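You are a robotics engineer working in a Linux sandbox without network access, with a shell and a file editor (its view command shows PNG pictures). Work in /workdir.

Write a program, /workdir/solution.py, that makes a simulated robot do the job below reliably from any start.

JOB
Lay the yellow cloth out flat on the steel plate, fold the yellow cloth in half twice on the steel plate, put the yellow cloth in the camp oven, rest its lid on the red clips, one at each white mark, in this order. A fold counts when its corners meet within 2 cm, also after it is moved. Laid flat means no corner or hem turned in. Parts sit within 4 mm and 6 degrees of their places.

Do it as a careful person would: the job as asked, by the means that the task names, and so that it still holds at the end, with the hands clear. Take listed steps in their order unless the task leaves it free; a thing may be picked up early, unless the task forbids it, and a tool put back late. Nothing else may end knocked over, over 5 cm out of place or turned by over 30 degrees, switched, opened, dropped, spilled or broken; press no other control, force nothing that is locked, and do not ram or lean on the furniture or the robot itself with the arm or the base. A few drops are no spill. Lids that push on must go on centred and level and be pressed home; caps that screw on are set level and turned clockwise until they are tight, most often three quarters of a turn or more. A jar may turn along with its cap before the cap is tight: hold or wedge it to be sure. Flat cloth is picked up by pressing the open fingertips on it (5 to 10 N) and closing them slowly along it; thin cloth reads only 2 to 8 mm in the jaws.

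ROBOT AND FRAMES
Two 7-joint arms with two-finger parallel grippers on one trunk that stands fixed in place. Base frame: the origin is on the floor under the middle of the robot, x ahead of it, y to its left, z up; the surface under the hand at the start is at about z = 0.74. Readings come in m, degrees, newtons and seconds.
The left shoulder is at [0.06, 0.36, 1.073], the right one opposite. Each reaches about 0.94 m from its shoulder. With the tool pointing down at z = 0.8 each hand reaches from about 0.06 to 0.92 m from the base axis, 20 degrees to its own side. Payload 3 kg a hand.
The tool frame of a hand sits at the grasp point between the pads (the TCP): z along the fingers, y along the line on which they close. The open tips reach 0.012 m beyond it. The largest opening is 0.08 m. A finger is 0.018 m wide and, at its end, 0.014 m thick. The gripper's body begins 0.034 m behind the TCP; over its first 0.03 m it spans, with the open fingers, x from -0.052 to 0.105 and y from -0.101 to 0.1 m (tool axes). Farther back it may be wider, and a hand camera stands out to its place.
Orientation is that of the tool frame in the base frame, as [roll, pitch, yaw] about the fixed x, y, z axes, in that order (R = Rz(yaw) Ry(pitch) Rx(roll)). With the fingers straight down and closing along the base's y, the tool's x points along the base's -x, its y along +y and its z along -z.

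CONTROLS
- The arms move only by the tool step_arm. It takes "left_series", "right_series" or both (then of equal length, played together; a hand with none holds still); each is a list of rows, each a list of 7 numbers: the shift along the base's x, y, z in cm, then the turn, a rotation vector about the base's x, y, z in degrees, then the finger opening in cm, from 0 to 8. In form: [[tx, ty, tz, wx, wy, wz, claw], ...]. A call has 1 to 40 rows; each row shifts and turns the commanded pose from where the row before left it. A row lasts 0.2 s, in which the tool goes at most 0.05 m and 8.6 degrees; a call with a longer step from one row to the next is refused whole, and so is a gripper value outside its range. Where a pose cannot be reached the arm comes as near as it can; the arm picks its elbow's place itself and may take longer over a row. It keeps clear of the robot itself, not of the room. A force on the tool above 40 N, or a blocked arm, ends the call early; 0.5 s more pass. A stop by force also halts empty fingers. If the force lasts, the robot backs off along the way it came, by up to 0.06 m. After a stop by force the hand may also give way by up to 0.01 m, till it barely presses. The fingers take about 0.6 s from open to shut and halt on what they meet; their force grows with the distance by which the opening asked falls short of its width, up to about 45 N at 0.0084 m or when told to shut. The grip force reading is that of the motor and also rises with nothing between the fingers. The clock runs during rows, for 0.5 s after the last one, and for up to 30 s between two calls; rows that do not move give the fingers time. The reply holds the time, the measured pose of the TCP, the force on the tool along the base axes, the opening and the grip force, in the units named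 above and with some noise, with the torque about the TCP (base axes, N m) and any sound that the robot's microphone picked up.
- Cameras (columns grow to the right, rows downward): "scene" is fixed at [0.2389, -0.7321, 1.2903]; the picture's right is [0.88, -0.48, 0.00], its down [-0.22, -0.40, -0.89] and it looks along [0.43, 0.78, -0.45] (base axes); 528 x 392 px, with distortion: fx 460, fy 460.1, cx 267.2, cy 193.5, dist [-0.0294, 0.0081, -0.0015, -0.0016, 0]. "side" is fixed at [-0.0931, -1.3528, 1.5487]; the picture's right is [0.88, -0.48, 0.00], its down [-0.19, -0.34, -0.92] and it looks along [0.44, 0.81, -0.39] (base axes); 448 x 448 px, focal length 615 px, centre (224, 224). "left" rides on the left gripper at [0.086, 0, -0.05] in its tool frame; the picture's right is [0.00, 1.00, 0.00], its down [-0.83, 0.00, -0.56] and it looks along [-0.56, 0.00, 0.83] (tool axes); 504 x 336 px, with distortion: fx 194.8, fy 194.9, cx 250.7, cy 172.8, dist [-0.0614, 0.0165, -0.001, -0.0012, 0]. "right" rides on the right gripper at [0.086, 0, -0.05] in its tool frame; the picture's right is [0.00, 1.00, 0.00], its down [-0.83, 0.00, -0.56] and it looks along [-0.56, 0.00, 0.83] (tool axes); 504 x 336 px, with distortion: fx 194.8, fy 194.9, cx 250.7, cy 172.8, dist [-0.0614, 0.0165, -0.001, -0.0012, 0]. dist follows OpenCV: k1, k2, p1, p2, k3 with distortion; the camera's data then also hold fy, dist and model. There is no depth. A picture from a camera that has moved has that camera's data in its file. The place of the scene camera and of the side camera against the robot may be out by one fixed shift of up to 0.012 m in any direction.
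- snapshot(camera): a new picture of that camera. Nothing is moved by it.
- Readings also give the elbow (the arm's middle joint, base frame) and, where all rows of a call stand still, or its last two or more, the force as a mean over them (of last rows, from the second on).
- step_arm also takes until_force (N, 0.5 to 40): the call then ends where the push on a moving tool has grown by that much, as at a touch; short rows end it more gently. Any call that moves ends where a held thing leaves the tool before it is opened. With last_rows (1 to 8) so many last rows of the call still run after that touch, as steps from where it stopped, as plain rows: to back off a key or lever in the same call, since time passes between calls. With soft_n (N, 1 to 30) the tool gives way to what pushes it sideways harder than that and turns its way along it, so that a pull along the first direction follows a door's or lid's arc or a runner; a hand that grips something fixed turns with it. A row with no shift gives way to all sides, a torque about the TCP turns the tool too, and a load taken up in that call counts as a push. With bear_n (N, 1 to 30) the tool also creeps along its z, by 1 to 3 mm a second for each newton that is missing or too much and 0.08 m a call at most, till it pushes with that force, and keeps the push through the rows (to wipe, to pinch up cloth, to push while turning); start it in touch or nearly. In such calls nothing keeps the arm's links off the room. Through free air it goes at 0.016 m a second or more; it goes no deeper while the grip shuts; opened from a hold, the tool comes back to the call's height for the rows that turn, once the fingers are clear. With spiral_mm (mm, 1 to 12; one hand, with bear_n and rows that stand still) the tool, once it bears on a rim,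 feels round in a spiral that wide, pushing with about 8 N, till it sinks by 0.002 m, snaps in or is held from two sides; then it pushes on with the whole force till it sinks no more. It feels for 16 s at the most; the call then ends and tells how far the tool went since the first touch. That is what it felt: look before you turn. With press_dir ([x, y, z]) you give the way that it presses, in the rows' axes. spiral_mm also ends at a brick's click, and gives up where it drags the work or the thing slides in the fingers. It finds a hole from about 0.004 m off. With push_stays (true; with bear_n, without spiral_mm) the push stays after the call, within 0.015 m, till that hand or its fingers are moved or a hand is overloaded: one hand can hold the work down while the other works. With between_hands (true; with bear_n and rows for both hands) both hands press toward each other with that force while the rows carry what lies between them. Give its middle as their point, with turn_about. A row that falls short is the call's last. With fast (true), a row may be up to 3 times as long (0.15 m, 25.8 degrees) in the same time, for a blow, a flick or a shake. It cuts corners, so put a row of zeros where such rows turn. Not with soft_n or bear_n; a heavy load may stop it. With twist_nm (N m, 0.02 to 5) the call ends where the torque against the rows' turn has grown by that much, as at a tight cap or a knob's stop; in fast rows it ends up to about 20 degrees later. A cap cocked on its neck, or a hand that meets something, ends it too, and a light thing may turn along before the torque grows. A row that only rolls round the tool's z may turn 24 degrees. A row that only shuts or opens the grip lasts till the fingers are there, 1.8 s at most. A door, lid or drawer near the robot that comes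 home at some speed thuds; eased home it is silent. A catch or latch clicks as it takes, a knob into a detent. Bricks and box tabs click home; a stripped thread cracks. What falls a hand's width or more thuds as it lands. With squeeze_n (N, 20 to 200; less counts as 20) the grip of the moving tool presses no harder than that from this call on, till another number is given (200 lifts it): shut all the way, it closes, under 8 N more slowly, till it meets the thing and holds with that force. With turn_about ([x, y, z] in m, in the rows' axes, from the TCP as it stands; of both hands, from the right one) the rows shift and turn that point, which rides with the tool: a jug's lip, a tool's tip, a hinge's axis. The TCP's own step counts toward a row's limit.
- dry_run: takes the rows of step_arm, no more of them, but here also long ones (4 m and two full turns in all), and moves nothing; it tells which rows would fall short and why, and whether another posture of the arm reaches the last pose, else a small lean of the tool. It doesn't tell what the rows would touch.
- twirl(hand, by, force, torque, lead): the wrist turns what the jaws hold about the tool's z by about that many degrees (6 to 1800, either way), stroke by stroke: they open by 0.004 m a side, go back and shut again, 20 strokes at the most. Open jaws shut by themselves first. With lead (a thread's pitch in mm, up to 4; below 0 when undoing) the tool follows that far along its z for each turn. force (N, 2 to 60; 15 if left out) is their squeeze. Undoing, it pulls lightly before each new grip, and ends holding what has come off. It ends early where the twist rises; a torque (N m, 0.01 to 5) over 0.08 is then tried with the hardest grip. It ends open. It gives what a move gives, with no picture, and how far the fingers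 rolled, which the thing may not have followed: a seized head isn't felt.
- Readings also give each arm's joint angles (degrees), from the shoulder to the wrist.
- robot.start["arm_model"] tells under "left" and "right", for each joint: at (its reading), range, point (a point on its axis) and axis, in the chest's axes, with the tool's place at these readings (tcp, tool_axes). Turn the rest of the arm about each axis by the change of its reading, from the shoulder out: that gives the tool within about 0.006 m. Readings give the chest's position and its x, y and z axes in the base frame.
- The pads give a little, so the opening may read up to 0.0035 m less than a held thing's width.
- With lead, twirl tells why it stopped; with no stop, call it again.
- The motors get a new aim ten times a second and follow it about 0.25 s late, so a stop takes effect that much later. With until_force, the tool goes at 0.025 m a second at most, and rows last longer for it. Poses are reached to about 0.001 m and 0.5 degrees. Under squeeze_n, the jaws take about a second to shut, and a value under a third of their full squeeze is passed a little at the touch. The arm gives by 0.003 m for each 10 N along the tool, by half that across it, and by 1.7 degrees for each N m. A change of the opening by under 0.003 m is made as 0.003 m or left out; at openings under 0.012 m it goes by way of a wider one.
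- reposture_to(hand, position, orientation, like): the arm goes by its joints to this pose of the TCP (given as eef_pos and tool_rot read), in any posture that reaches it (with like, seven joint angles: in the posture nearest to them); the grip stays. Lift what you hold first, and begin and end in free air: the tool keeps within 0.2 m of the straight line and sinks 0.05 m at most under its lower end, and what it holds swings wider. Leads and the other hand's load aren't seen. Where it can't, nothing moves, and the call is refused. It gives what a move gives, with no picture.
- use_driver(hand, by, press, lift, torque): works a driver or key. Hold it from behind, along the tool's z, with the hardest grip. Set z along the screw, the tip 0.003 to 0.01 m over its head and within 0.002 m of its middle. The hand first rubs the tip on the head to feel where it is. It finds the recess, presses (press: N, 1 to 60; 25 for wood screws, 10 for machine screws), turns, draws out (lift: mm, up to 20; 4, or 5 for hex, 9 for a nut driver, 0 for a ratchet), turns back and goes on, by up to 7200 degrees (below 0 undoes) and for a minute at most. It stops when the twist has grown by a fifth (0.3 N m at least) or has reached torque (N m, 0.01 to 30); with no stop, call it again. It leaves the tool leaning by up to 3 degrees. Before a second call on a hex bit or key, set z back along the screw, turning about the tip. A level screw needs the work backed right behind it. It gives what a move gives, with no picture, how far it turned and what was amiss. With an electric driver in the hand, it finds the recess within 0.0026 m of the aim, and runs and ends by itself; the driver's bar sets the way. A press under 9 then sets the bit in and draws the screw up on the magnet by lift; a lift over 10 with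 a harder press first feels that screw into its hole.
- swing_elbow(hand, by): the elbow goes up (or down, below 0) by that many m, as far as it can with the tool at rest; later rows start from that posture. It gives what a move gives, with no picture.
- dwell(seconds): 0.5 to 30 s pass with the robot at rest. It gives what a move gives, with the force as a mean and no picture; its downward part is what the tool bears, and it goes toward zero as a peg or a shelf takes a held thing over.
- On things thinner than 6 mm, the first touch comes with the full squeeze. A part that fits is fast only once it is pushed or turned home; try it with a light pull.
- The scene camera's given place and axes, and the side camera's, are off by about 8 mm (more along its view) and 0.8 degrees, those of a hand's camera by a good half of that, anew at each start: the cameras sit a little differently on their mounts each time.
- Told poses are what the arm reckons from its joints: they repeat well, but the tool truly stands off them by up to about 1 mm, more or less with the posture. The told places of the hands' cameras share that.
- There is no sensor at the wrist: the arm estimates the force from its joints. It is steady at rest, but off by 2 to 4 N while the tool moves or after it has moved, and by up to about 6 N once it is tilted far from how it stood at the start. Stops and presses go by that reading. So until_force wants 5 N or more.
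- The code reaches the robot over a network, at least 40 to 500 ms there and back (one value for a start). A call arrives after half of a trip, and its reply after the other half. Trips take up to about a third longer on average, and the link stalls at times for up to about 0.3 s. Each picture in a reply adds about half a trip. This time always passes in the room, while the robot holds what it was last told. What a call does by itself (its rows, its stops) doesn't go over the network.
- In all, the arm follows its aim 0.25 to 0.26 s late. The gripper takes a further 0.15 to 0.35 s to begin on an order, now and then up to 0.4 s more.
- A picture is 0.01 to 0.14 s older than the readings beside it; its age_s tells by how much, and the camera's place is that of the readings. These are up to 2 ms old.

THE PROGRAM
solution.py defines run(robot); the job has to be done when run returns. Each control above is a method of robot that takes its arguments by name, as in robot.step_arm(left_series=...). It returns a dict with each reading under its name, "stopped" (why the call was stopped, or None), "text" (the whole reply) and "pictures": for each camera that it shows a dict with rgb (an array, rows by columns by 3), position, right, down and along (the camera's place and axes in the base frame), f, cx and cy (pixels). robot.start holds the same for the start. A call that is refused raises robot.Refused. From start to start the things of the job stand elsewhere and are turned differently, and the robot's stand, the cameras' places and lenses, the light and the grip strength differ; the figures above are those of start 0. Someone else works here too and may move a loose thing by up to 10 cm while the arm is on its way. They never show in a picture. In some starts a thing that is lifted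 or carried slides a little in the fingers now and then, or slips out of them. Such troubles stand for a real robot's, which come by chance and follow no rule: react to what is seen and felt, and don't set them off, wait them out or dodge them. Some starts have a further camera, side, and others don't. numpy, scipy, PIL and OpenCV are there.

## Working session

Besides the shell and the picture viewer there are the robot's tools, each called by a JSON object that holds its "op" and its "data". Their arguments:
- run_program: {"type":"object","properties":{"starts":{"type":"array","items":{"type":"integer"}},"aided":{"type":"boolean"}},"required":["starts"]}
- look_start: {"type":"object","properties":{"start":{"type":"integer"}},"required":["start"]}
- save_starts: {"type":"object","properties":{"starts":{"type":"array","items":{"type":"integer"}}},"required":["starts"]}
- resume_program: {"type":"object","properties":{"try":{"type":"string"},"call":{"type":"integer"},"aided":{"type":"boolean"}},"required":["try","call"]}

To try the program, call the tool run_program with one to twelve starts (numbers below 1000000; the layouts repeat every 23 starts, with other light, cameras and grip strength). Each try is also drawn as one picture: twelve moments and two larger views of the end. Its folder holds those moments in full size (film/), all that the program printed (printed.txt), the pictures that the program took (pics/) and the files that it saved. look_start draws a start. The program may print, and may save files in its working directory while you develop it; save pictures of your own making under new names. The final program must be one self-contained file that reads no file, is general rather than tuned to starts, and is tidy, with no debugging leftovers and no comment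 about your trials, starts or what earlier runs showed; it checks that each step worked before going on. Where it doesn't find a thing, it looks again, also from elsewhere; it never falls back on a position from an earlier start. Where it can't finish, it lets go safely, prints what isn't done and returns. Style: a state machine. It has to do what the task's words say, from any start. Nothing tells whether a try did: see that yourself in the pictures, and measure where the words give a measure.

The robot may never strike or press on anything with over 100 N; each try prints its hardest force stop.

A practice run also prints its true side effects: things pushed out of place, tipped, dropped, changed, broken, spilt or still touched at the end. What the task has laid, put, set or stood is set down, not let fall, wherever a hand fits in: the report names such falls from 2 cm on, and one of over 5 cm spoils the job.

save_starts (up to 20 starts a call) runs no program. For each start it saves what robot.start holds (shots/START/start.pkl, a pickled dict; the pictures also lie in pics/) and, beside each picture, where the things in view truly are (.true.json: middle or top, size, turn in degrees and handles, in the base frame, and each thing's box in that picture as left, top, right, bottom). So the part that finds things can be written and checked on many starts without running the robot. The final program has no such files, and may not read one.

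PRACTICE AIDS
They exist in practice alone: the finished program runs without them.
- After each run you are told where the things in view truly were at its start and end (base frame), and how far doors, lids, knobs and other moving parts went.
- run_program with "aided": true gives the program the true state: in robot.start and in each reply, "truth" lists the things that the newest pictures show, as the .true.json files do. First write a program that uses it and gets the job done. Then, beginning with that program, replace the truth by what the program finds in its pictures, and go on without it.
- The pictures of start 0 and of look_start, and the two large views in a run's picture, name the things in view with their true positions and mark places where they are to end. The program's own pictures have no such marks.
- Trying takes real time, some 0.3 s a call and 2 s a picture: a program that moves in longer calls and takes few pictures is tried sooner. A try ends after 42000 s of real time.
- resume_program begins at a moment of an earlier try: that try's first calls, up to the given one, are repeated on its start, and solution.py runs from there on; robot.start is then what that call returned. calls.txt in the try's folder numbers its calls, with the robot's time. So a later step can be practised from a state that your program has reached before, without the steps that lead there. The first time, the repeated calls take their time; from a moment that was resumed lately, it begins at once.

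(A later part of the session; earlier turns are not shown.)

View /tmp/c.png

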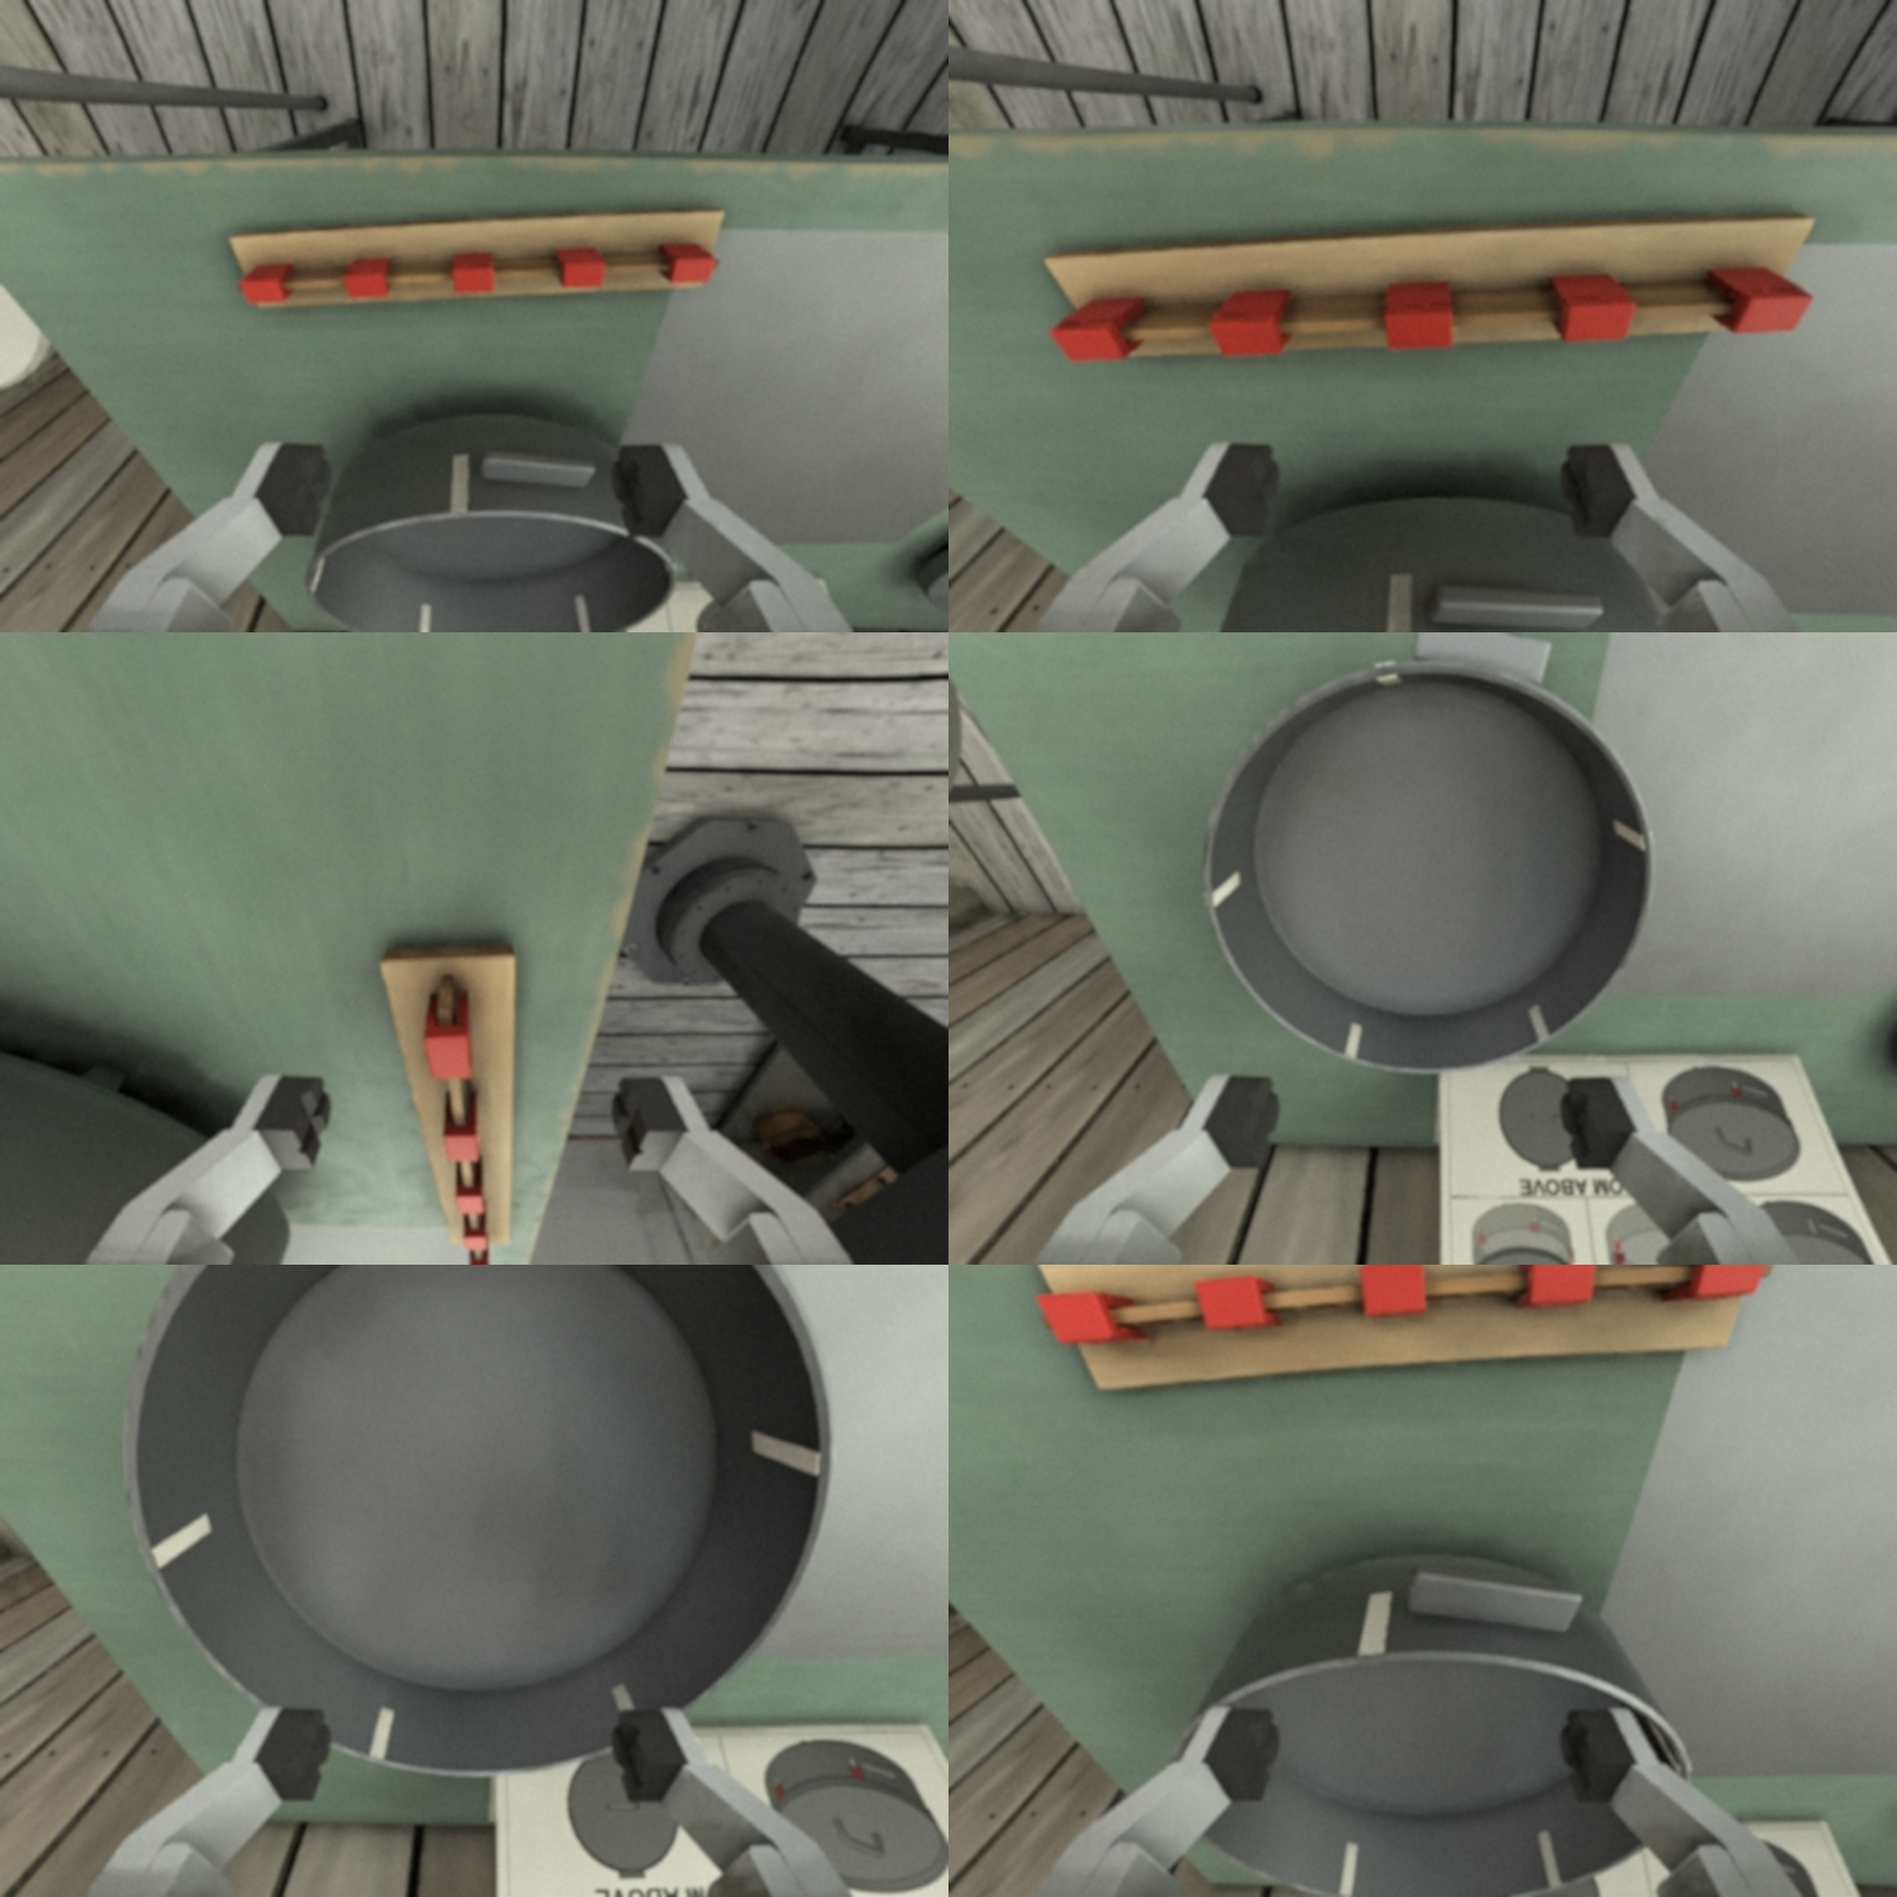

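View /tmp/d.png

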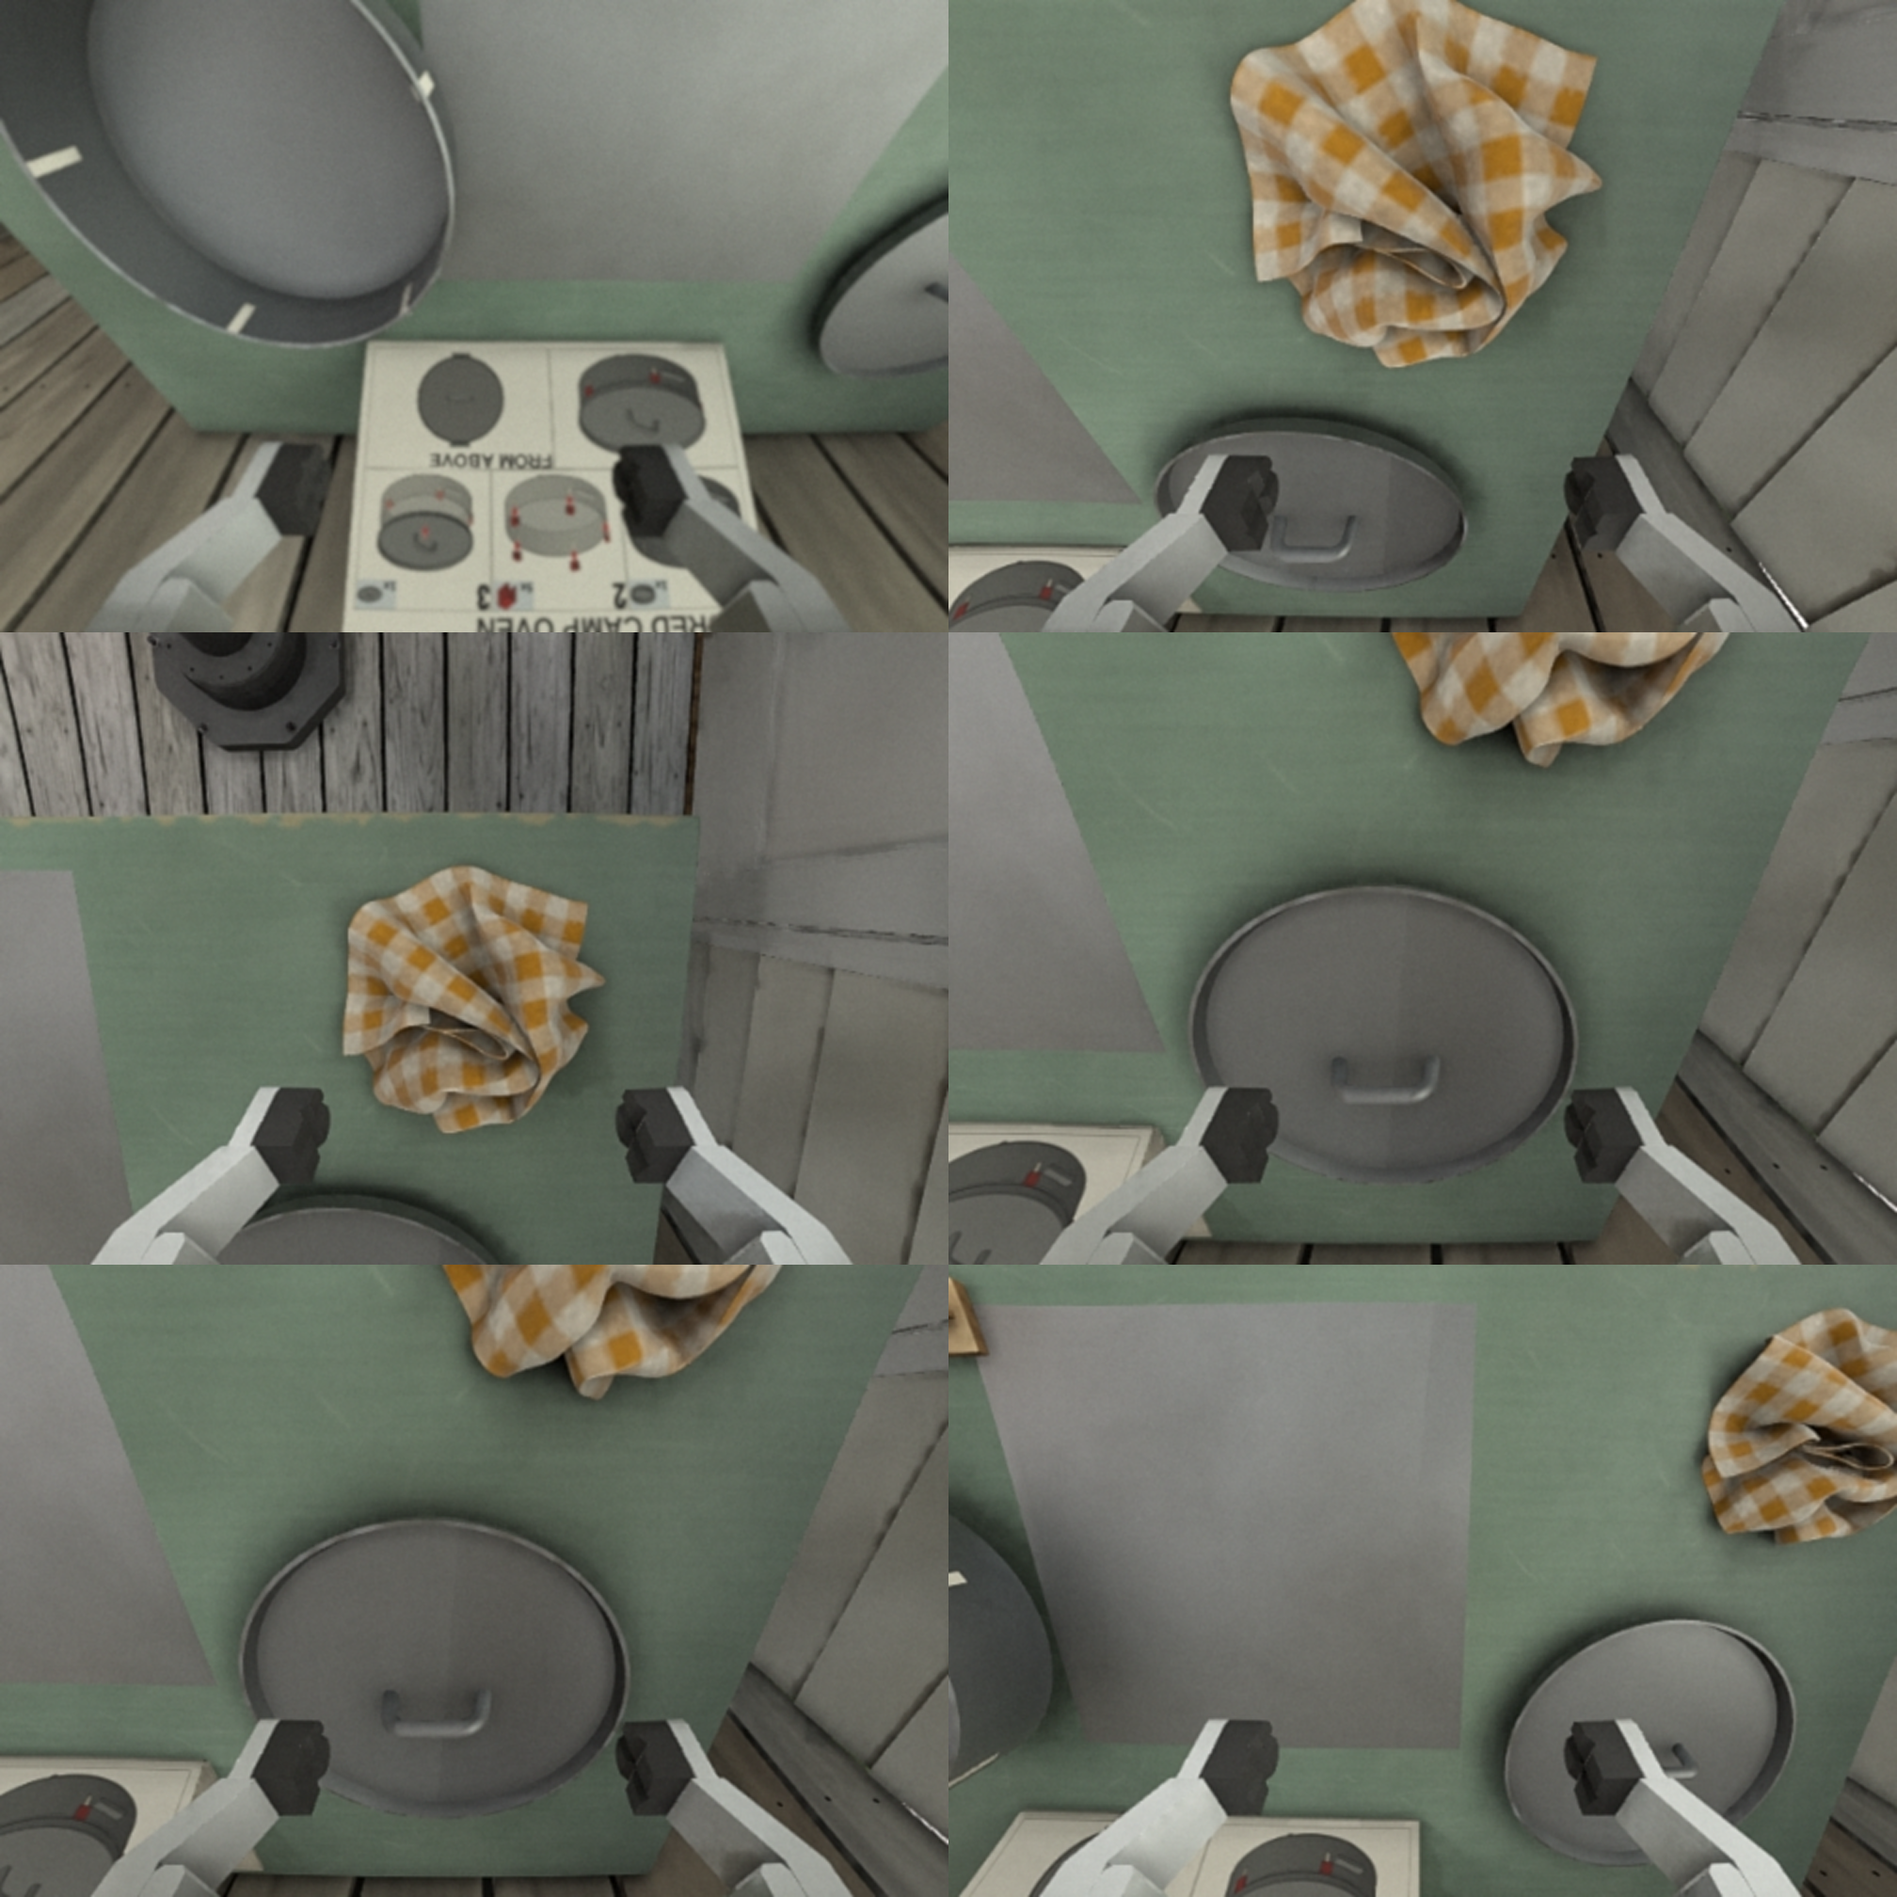

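```bash
cd /workdir/dev; cat > cam0.py <<'E'
import numpy as np, cv2, pickle, json, glob
def load(p):
    o=pickle.load(open(p,'rb')); return o
def K(c): return np.array([[c['f'],0,c['cx']],[0,c.get('fy',c['f']),c['cy']],[0,0,1.]])
def dist(c): return np.array(c.get('dist',np.zeros(5)),float)
def Rc(c): return np.array([c['right'],c['down'],c['along']],float).T
def proj(c,P):
    P=np.atleast_2d(P); q=(P-c['position'])@Rc(c)
    return cv2.projectPoints(q.astype(float),np.zeros(3),np.zeros(3),K(c),dist(c))[0][:,0]
def rays(c,uv):
    uv=np.atleast_2d(np.array(uv,float)); n=cv2.undistortPoints(uv[:,None],K(c),dist(c))[:,0]
    return np.c_[n,np.ones(len(n))]@Rc(c).T
def back(c,uv,z):
    d=rays(c,uv); return c['position']+d*((z-c['position'][2])/d[:,2])[:,None]
def ortho(c,x0,x1,y0,y1,z,res=0.001):
    xs=np.arange(x1,x0,-res); ys=np.arange(y1,y0,-res)
    X,Y=np.meshgrid(xs,ys,indexing='ij')
    P=np.c_[X.ravel(),Y.ravel(),np.full(X.size,z)]
    q=(P-c['position'])@Rc(c); x=q[:,0]/q[:,2]; y=q[:,1]/q[:,2]; r2=x*x+y*y; k=dist(c); k_=K(c)
    f=1+k[0]*r2+k[1]*r2*r2
    u=k_[0,0]*(x*f+2*k[2]*x*y+k[3]*(r2+2*x*x))+k_[0,2]; v=k_[1,1]*(y*f+k[2]*(r2+2*y*y)+2*k[3]*x*y)+k_[1,2]
    u[q[:,2]<0.01]=-9
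    return cv2.remap(c['rgb'],u.reshape(X.shape).astype('f4'),v.reshape(X.shape).astype('f4'),cv2.INTER_CUBIC)
E
cat > /tmp/a.py <<'E'
import sys; sys.path.insert(0,'/workdir/dev')
from cam0 import *
c=load('/workdir/runs/003_start0/oven_a.pkl')['pictures']['right']
s=2016/1932/2
pts=np.array([[1411,677],[1679,862],[1573,1060],[1377,1080],[1233,922],[1446,644],[1578,655]])*s-[504,336]
P=back(c,pts,0.832); d=P[:,:2]-[0.825,-0.208]
print(np.linalg.norm(d,axis=1),np.degrees(np.arctan2(d[:,1],d[:,0]))+9)
a0=np.degrees(np.arctan2(d[:5,1],d[:5,0]))+9
for n in range(23):
    th=[t for f in glob.glob(f'/workdir/shots/{n}/pics/*.true.json') for t in json.load(open(f))['things']]
    o=[t for t in th if t['name']=='camp oven'][0]; b=[t for t in th if t['name']=='clip board'][0]; l=[t for t in th if t['name']=='camp oven lid'][0]
    a=np.radians(a0+o['yaw']+90); M=np.array(o['centre'][:2])+0.128*np.c_[np.cos(a),np.sin(a)]
    print(n,o['centre'][:2],o['yaw']+90,np.round(np.linalg.norm(np.c_[M,np.full(5,.845)]-[.06,-.36,1.073],axis=1),3),'gap',round(o['centre'][0]-b['centre'][0],3),'lid',l['centre'][:2],l['yaw']+90,round(np.linalg.norm(np.array(l['handles'][0])-[.06,.36,1.073]),3))
ims=[]
for n in (0,1,2,3):
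    s=load(f'/workdir/shots/{n}/start.pkl')
    ims.append(np.vstack([ortho(s['pictures'][k],0.45,1.3,-0.7,0.8,0.74,0.003) for k in ('left','right','scene')]))
cv2.imwrite('/tmp/c.png',np.hstack(ims[:3])[:,:,::-1])
E
python3 /tmp/a.py
```

```text
[0.12933992 0.1292411  0.13081869 0.13053278 0.1272407  0.13872855
 0.14438637] [-162.56808857  123.49815856   52.96365613  -16.50808082  -88.35038568
 -169.04922478  169.54639835]
0 [0.825, -0.208] -9.0 [0.691 0.794 0.919 0.915 0.783] gap 0.228 lid [0.945, 0.444] 2.0 0.935
1 [0.84, -0.272] 8.0 [0.703 0.754 0.895 0.937 0.834] gap 0.229 lid [0.941, 0.435] 3.0 0.93
2 [0.83, -0.287] -4.0 [0.686 0.765 0.9   0.919 0.8  ] gap 0.209 lid [0.946, 0.441] 1.0 0.935
3 [0.815, -0.189] -6.0 [0.685 0.786 0.912 0.911 0.781] gap 0.208 lid [0.929, 0.452] -15.0 0.92
4 [0.817, -0.262] -2.0 [0.676 0.756 0.89  0.909 0.79 ] gap 0.211 lid [0.921, 0.429] 1.0 0.911
5 [0.831, -0.255] -3.0 [0.69  0.773 0.906 0.922 0.801] gap 0.238 lid [0.936, 0.443] 8.0 0.926
6 [0.829, -0.26] -4.0 [0.687 0.771 0.905 0.919 0.798] gap 0.227 lid [0.935, 0.426] -4.0 0.924
7 [0.83, -0.256] 2.0 [0.691 0.761 0.898 0.925 0.811] gap 0.233 lid [0.923, 0.426] 4.0 0.912
8 [0.834, -0.254] 5.0 [0.697 0.759 0.898 0.931 0.821] gap 0.226 lid [0.902, 0.465] -4.0 0.896
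9 [0.806, -0.208] 0.0 [0.674 0.758 0.891 0.906 0.784] gap 0.204 lid [0.945, 0.444] 4.0 0.935
10 [0.812, -0.21] 4.0 [0.681 0.755 0.891 0.914 0.798] gap 0.199 lid [0.922, 0.451] 13.0 0.914
11 [0.811, -0.261] 0.0 [0.672 0.746 0.882 0.905 0.789] gap 0.208 lid [0.919, 0.459] -4.0 0.912
12 [0.817, -0.255] -8.0 [0.676 0.77  0.899 0.904 0.777] gap 0.222 lid [0.934, 0.462] 17.0 0.926
13 [0.81, -0.257] -4.0 [0.67  0.755 0.887 0.901 0.779] gap 0.205 lid [0.943, 0.469] 0.0 0.935
14 [0.819, -0.235] 1.0 [0.682 0.759 0.895 0.916 0.798] gap 0.202 lid [0.929, 0.455] -2.0 0.921
15 [0.831, -0.201] 8.0 [0.702 0.767 0.905 0.937 0.825] gap 0.209 lid [0.917, 0.45] 10.0 0.909
16 [0.821, -0.274] 1.0 [0.681 0.75  0.887 0.915 0.801] gap 0.197 lid [0.933, 0.465] 3.0 0.926
17 [0.828, -0.233] 7.0 [0.694 0.756 0.895 0.929 0.82 ] gap 0.213 lid [0.952, 0.46] -16.0 0.943
18 [0.819, -0.227] -9.0 [0.682 0.783 0.909 0.907 0.777] gap 0.221 lid [0.933, 0.456] 7.0 0.925
19 [0.843, -0.197] 5.0 [0.712 0.785 0.922 0.947 0.831] gap 0.234 lid [0.91, 0.46] -7.0 0.903
20 [0.816, -0.201] 9.0 [0.688 0.751 0.89  0.923 0.813] gap 0.21 lid [0.924, 0.457] 5.0 0.916
21 [0.805, -0.227] -1.0 [0.67  0.753 0.886 0.902 0.781] gap 0.196 lid [0.949, 0.467] 8.0 0.941
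22 [0.825, -0.282] -14.0 [0.68  0.783 0.908 0.905 0.773] gap 0.228 lid [0.906, 0.435] 4.0 0.897
```

View /tmp/c.png

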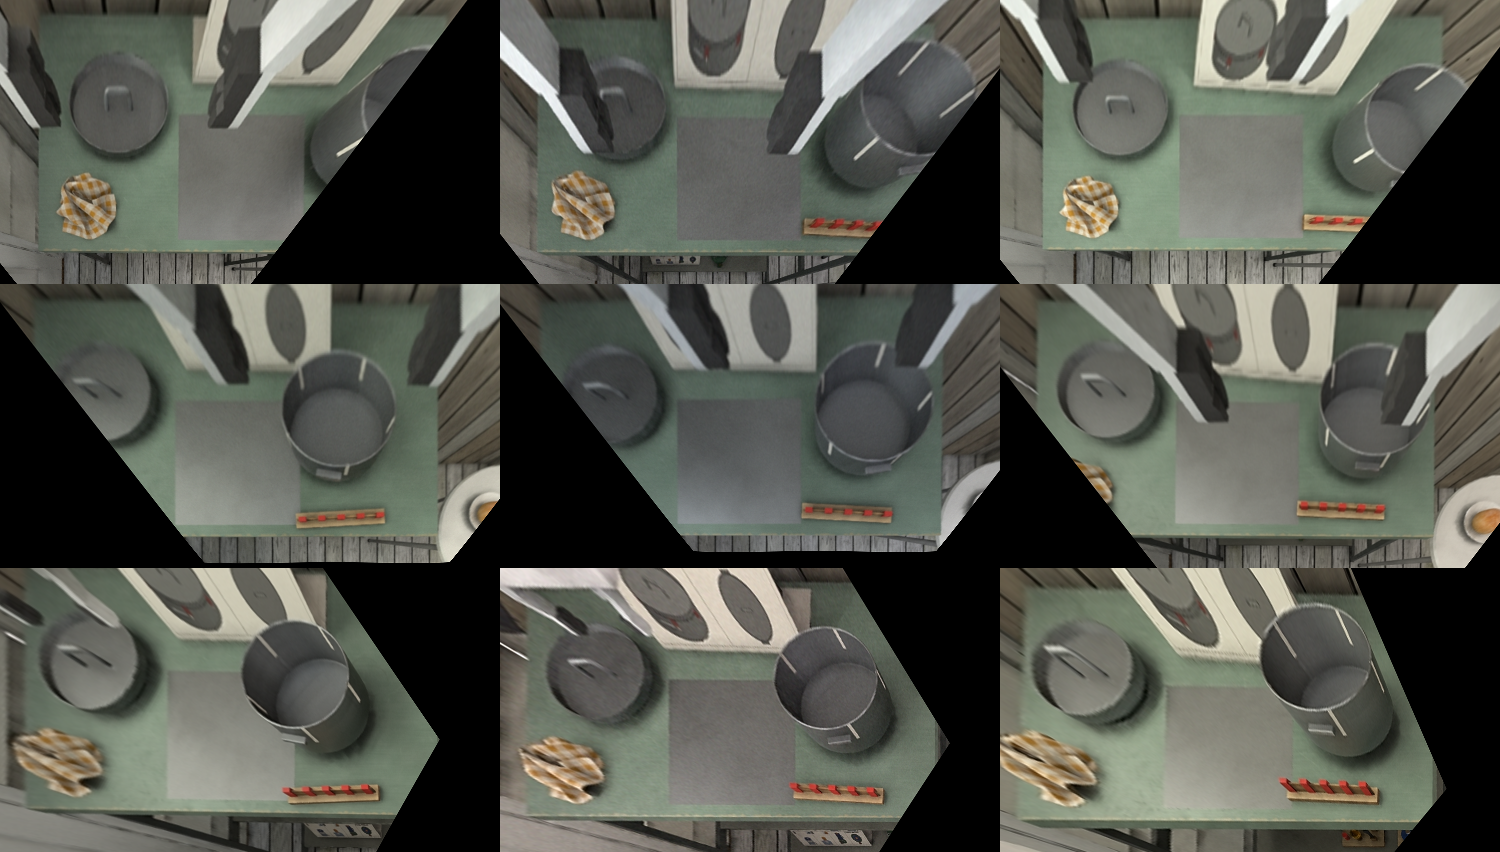

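```bash
cd /workdir/dev; cat > base1.py <<'E'
import numpy as np, cv2, pickle, time
from scipy.spatial.transform import Rotation as Rot
Z=0.74
def down(yaw=0.0, lean=0.0, side=0.0):
    R0 = np.array([[-1, 0, 0], [0, 1, 0], [0, 0, -1.0]])
    return Rot.from_euler('z', yaw, degrees=True).as_matrix() @ Rot.from_euler('y', -lean, degrees=True).as_matrix() @ Rot.from_euler('x', side, degrees=True).as_matrix() @ R0

class Bot:
    def __init__(s, robot):
        s.r = robot
        s.last = robot.start
        s.t0 = time.time()
        s.grip = {h: (min(8.0, robot.start[h + '_grip_width'] * 100) if robot.start[h + '_grasp_force']<5 else 0.0) for h in ('left', 'right')}
    def pos(s, h): return np.array(s.last[h + '_eef_pos'])
    def rot(s, h): return Rot.from_euler('xyz', s.last[h + '_tool_rot'], degrees=True).as_matrix()
    def path(s, ways, step=0.04, ang=7.0, **k):
        """ways: list of {hand: (p, R, g)}"""
        hands = sorted({h for w in ways for h in w})
        cur = {h: (s.pos(h), s.rot(h)) for h in hands}
        rows = {h: [] for h in hands}
        for w in ways:
            d = {}
            for h in hands:
                p, R, g = (tuple(w.get(h, ())) + (None,)*3)[:3]
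                p = cur[h][0] if p is None else np.array(p, float); R = cur[h][1] if R is None else R
                d[h] = (p - cur[h][0], Rot.from_matrix(R @ cur[h][1].T).as_rotvec(degrees=True), g); cur[h] = (p, R)
            n = max(1, max(int(np.ceil(max(np.linalg.norm(a) / step, np.linalg.norm(b) / ang))) for a, b, g in d.values()))
            for h, (a, b, g) in d.items():
                g0 = s.grip[h]
                if g is not None: s.grip[h] = g
                rows[h] += [list(a * 100 / n) + list(b / n) + [g0 + (s.grip[h]-g0)*(i+1)/n] for i in range(n)]
        for i in range(0, len(rows[hands[0]]), 40):
            s.last = s.r.step_arm(**{h + '_series': rows[h][i:i+40] for h in hands}, **k)
            if s.last['stopped'] : print('STOP', s.last['stopped']); break
            if 'out of reach' in s.last['text']: print([l for l in s.last['text'].split('\n') if 'reach' in l])
        return s.last
    def go(s, h, p=None, R=None, g=None, **k): return s.path([{h: (p, R, g)}], **k)
    def hold(s, h, gs, **k):
        s.last = s.r.step_arm(**{h + '_series': [[0]*6+[g] for g in gs]}, **k); s.grip[h] = gs[-1]
        if s.last['stopped'] : print('STOP', s.last['stopped'])
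    def snap(s, cam, name):
        o = s.r.snapshot(camera=cam); s.last = o
        pickle.dump(o, open(name + '.pkl', 'wb'))
        cv2.imwrite(name + '.png', o['pictures'][cam]['rgb'][:, :, ::-1])
        return o['pictures'][cam]
    def say(s, tag):
        c = [t for t in s.last.get('truth', []) if t['name'] == 'yellow cloth']
        print(tag, 't', s.last['t'], 'real %.0f' % (time.time()-s.t0), *[(h[0], s.last[h+'_eef_pos'], s.last[h+'_grip_width'], s.last[h+'_force']) for h in ('left','right')], *[(t['own_corners'], t['lies_open'], t['top_z']) for t in c])
    def corners(s): return np.array([t for t in s.last['truth'] if t['name'] == 'yellow cloth'][0]['own_corners'])
    def pinch(s, h, xy, R, g=4.0, f=7):
        s.path([{h: ([xy[0], xy[1], Z+0.06], R, g)}])
        s.go(h, [xy[0], xy[1], Z+0.015], step=0.02)
        s.hold(h, [g]*5, bear_n=f); s.say('pressed')
        s.hold(h, list(np.linspace(g, 0, 9)[1:])+[0,0,0], bear_n=f); s.say('shut')
E
cat > exp2.py <<'E'
def run(robot):
    b = Bot(robot)
    c=np.array([0.602,0.611]); u=np.array([0.6,-0.8])
    b.go('left',[0.61,0.6,0.86],down(37),4)
    b.snap('left','a0')
    b.pinch('left', c+u*0.012, down(37))
    b.snap('left','a1')
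    b.go('left',b.pos('left')+[0,0,0.06],step=0.02); b.snap('left','a2'); b.say('up')
    b.go('left',[0.62,0.5,1.0],step=0.03);  b.snap('scene','a3'); b.say('up')
    b.path([{'left':([0.62,0.4,1.22],)},{'left':([0.66,0.15,1.22],down(0))}],step=0.03);  b.snap('scene','a4'); b.say('up')
    robot.dwell(seconds=2); b.snap('side','a5'); b.say('hang')
    b.go('left',R=down(-60)); b.snap('side','a6'); b.say('hang')
    b.go('left',R=down(60)); b.snap('side','a7'); b.say('hang')
E
cat base1.py exp2.py > ../solution.py
cat > mont.py <<'E'
import sys,cv2,numpy as np,glob
# mont.py cols scale files...
cols=int(sys.argv[1]); w=int(sys.argv[2]); fs=sys.argv[3:]
ims=[]
for f in fs:
    im=cv2.imread(f); h=int(w*0.72); s=min(w/im.shape[1],h/im.shape[0]); im=cv2.resize(im,None,fx=s,fy=s,interpolation=cv2.INTER_AREA if s<1 else cv2.INTER_CUBIC)
    o=np.zeros((h,w,3),np.uint8); o[:im.shape[0],:im.shape[1]]=im[:h,:w]; cv2.putText(o,f.split('/')[-1][:-4],(3,14),0,0.5,(0,255,255),1); ims.append(o)
while len(ims)%cols: ims.append(np.zeros_like(ims[0]))
cv2.imwrite('/tmp/c.png',np.vstack([np.hstack(ims[i:i+cols]) for i in range(0,len(ims),cols)]))
E
```

```text
(no output)
```

{"op": "run_program", "data": {"starts": [0], "aided": true}}

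```text
start 0: the program crashed; ended at 2 s after 2 calls; force stops 0; side effects: none; picture: runs/004_start0/film.png
truly, at the start (base frame, m): yellow cloth middle [0.676, 0.537, 0.759], its own corners [[0.672, 0.545, 0.741], [0.682, 0.451, 0.746], [0.697, 0.455, 0.763], [0.602, 0.611, 0.741]], 29% lying open; steel plate top [0.765, 0.085, 0.74], turned -90.0 degrees; oven top [0.825, -0.208, 0.766], turned -99.0 degrees; camp oven middle [0.825, -0.208, 0.786], turned -99.0 degrees; rim clip middle [0.591, -0.112, 0.76], turned -87.0 degrees; rim clip middle [0.594, -0.166, 0.76], turned -87.0 degrees; rim clip middle [0.597, -0.22, 0.76], turned -87.0 degrees; rim clip middle [0.6, -0.274, 0.76], turned -87.0 degrees; rim clip middle [0.603, -0.328, 0.76], turned -87.0 degrees; camp oven lid middle [0.945, 0.444, 0.766], turned -88.0 degrees; clip board middle [0.597, -0.22, 0.752], turned -87.0 degrees
truly, at the end (base frame, m): yellow cloth middle [0.676, 0.537, 0.759], its own corners [[0.672, 0.545, 0.741], [0.682, 0.451, 0.746], [0.697, 0.455, 0.763], [0.602, 0.611, 0.741]], 29% lying open; steel plate top [0.765, 0.085, 0.74], turned -90.0 degrees; oven top [0.825, -0.208, 0.766], turned -99.0 degrees; camp oven middle [0.825, -0.208, 0.786], turned -99.0 degrees; rim clip middle [0.591, -0.112, 0.76], turned -87.0 degrees; rim clip middle [0.594, -0.166, 0.76], turned -87.0 degrees; rim clip middle [0.597, -0.22, 0.76], turned -87.0 degrees; rim clip middle [0.6, -0.274, 0.76], turned -87.0 degrees; rim clip middle [0.603, -0.328, 0.76], turned -87.0 degrees; camp oven lid middle [0.945, 0.444, 0.766], turned -88.0 degrees; clip board middle [0.597, -0.22, 0.752], turned -87.0 degrees
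Traceback (most recent call last):
  File "solution.py", line 60, in run
    b.pinch('left', c+u*0.012, down(37))
    ~~~~~~~^^^^^^^^^^^^^^^^^^^^^^^^^^^^^
  File "solution.py", line 51, in pinch
    s.path([{h: ([xy[0], xy[1], Z+0.06], R, g)}])
    ~~~~~~^^^^^^^^^^^^^^^^^^^^^^^^^^^^^^^^^^^^^^^
  File "solution.py", line 19, in path
    cur = {h: (s.pos(h), s.rot(h)) for h in hands}
               ~~~~~^^^
  File "solution.py", line 14, in pos
    def pos(s, h): return np.array(s.last[h + '_eef_pos'])
                                   ~~~~~~^^^^^^^^^^^^^^^^
KeyError: 'left_eef_pos'
```

```bash
cd /workdir/dev; python3 -c "
import pickle
o=pickle.load(open('../runs/004_start0/a0.pkl','rb')); print(o.keys(), o['text'])"; sed -i 's/o = s.r.snapshot(camera=cam); s.last = o/o = s.r.snapshot(camera=cam); s.last = dict(s.last, **{k:o[k] for k in ("truth",) if k in o}); o["state"]={k:v for k,v in s.last.items() if k!="pictures"}/' base1.py; cat base1.py exp2.py > ../solution.py
```

```text
dict_keys(['stopped', 'text', 'taken', 'truth', 'pictures']) taken
```

{"op": "run_program", "data": {"starts": [0], "aided": true}}

```text
start 0: the program ran to its end; ended at 27 s after 19 calls; force stops 0; side effects: none; picture: runs/005_start0/film.png
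truly, at the start (base frame, m): yellow cloth middle [0.676, 0.537, 0.759], its own corners [[0.672, 0.545, 0.741], [0.682, 0.451, 0.746], [0.697, 0.455, 0.763], [0.602, 0.611, 0.741]], 29% lying open; steel plate top [0.765, 0.085, 0.74], turned -90.0 degrees; oven top [0.825, -0.208, 0.766], turned -99.0 degrees; camp oven middle [0.825, -0.208, 0.786], turned -99.0 degrees; rim clip middle [0.591, -0.112, 0.76], turned -87.0 degrees; rim clip middle [0.594, -0.166, 0.76], turned -87.0 degrees; rim clip middle [0.597, -0.22, 0.76], turned -87.0 degrees; rim clip middle [0.6, -0.274, 0.76], turned -87.0 degrees; rim clip middle [0.603, -0.328, 0.76], turned -87.0 degrees; camp oven lid middle [0.945, 0.444, 0.766], turned -88.0 degrees; clip board middle [0.597, -0.22, 0.752], turned -87.0 degrees
truly, at the end (base frame, m): yellow cloth middle [0.669, 0.541, 0.757], its own corners [[0.671, 0.546, 0.741], [0.681, 0.449, 0.745], [0.687, 0.453, 0.773], [0.594, 0.629, 0.741]], 33% lying open; steel plate top [0.765, 0.085, 0.74], turned -90.0 degrees; oven top [0.825, -0.208, 0.766], turned -99.0 degrees; camp oven middle [0.825, -0.208, 0.786], turned -99.0 degrees; rim clip middle [0.591, -0.112, 0.76], turned -87.0 degrees; rim clip middle [0.594, -0.166, 0.76], turned -87.0 degrees; rim clip middle [0.597, -0.22, 0.76], turned -87.0 degrees; rim clip middle [0.6, -0.274, 0.76], turned -87.0 degrees; rim clip middle [0.603, -0.328, 0.76], turned -87.0 degrees; camp oven lid middle [0.945, 0.444, 0.766], turned -88.0 degrees; clip board middle [0.597, -0.22, 0.752], turned -87.0 degrees
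pressed t 5.7 real 11 ('l', [0.61, 0.6013, 0.755], 0.0403, [0.5, 1.9, 6.7]) ('r', [0.6083, -0.1817, 1.0558], 0.0802, [0.4, -0.2, -0.5]) ([[0.672, 0.546, 0.741], [0.682, 0.45, 0.746], [0.698, 0.456, 0.764], [0.605, 0.613, 0.741]], 0.29, 0.792)
shut t 9.8 real 23 ('l', [0.6105, 0.6013, 0.7549], 0.0, [-0.1, -0.9, 7.1]) ('r', [0.6083, -0.1818, 1.0558], 0.0802, [0.3, -0.2, -0.6]) ([[0.672, 0.546, 0.741], [0.681, 0.45, 0.745], [0.688, 0.454, 0.773], [0.593, 0.629, 0.741]], 0.33, 0.792)
up t 11.1 real 28 ('l', [0.6087, 0.6009, 0.8119], 0.0, [0.3, 1.2, 0.8]) ('r', [0.6085, -0.1816, 1.0557], 0.0802, [0.6, 0.1, -0.4]) ([[0.671, 0.546, 0.741], [0.681, 0.449, 0.745], [0.687, 0.453, 0.773], [0.594, 0.629, 0.741]], 0.33, 0.793)
up t 13.3 real 30 ('l', [0.6202, 0.5003, 0.9997], 0.0, [-0.2, 0.5, 0.1]) ('r', [0.6085, -0.1815, 1.0557], 0.0802, [0.4, 0.2, -0.7]) ([[0.671, 0.546, 0.741], [0.681, 0.449, 0.745], [0.687, 0.453, 0.773], [0.594, 0.629, 0.741]], 0.33, 0.793)
up t 17.5 real 34 ('l', [0.6599, 0.1501, 1.2204], 0.0, [0.3, 0.2, -0.2]) ('r', [0.6083, -0.1811, 1.0561], 0.0802, [0.4, 1.3, -0.7]) ([[0.671, 0.546, 0.741], [0.681, 0.449, 0.745], [0.687, 0.453, 0.773], [0.594, 0.629, 0.741]], 0.33, 0.793)
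hang t 17.5 real 36 ('l', [0.6599, 0.1501, 1.2204], 0.0, [0.3, 0.2, -0.2]) ('r', [0.6083, -0.1811, 1.0561], 0.0802, [0.4, 1.3, -0.7]) ([[0.671, 0.546, 0.741], [0.681, 0.449, 0.745], [0.687, 0.453, 0.773], [0.594, 0.629, 0.741]], 0.33, 0.793)
hang t 22.6 real 39 ('l', [0.6604, 0.1502, 1.2205], 0.0, [0.1, 0.0, 0.0]) ('r', [0.6083, -0.1812, 1.0561], 0.0802, [0.9, 0.5, -0.3]) ([[0.671, 0.546, 0.741], [0.681, 0.449, 0.745], [0.687, 0.453, 0.773], [0.594, 0.629, 0.741]], 0.33, 0.793)
hang t 26.9 real 42 ('l', [0.6596, 0.1503, 1.2207], 0.0, [0.7, 1.3, 0.2]) ('r', [0.6083, -0.1813, 1.056], 0.0802, [0.8, 0.5, -0.5]) ([[0.671, 0.546, 0.741], [0.681, 0.449, 0.745], [0.687, 0.453, 0.773], [0.594, 0.629, 0.741]], 0.33, 0.793)
```

```bash
cd /workdir/runs/005_start0; python3 ../../dev/mont.py 3 504 a0.png a1.png a2.png
```

```text
(no output)
```

View /tmp/c.png

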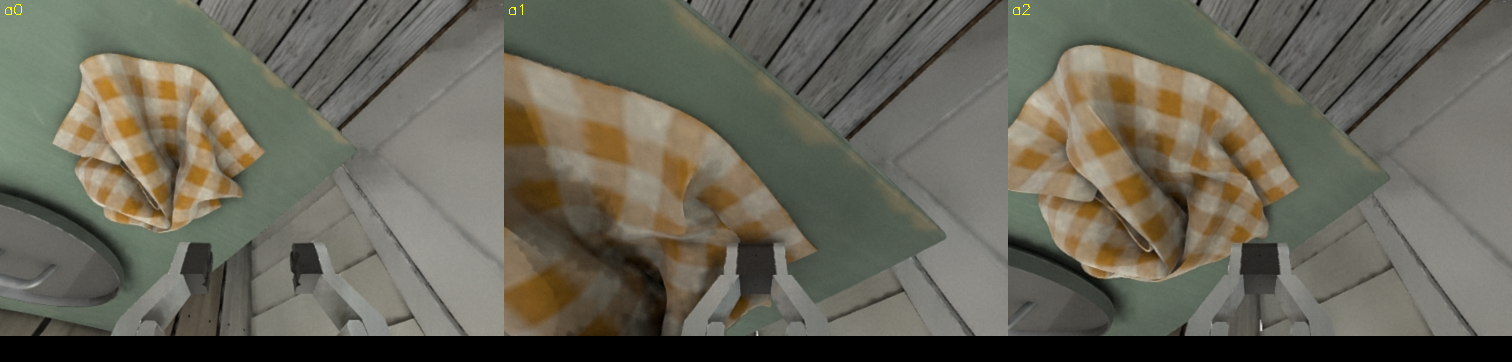

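```bash
cd /workdir/dev; cat > exp2.py <<'E'
def run(robot):
    b = Bot(robot)
    c=np.array([0.602,0.611]); u=np.array([0.6,-0.8])
    b.go('left',[0.61,0.6,0.86],down(-53),3)
    b.pinch('left', c+u*0.028, down(-53),g=3)
    b.snap('left','a1')
    b.go('left',b.pos('left')+[0,0,0.06],step=0.02); b.snap('left','a2'); b.say('up')
    b.go('left',[0.62,0.5,1.0],step=0.03);  b.snap('scene','a3'); b.say('up')
    b.path([{'left':([0.62,0.4,1.22],)},{'left':([0.66,0.15,1.22],down(0))}],step=0.03);  b.snap('scene','a4'); b.say('up')
    robot.dwell(seconds=2); b.snap('side','a5'); b.say('hang')
    b.go('left',R=down(-60)); b.snap('side','a6'); b.say('hang')
    b.go('left',R=down(60)); b.snap('side','a7'); b.say('hang')
    b.snap('left','a8')
E
cat base1.py exp2.py > ../solution.py
```

```text
(no output)
```

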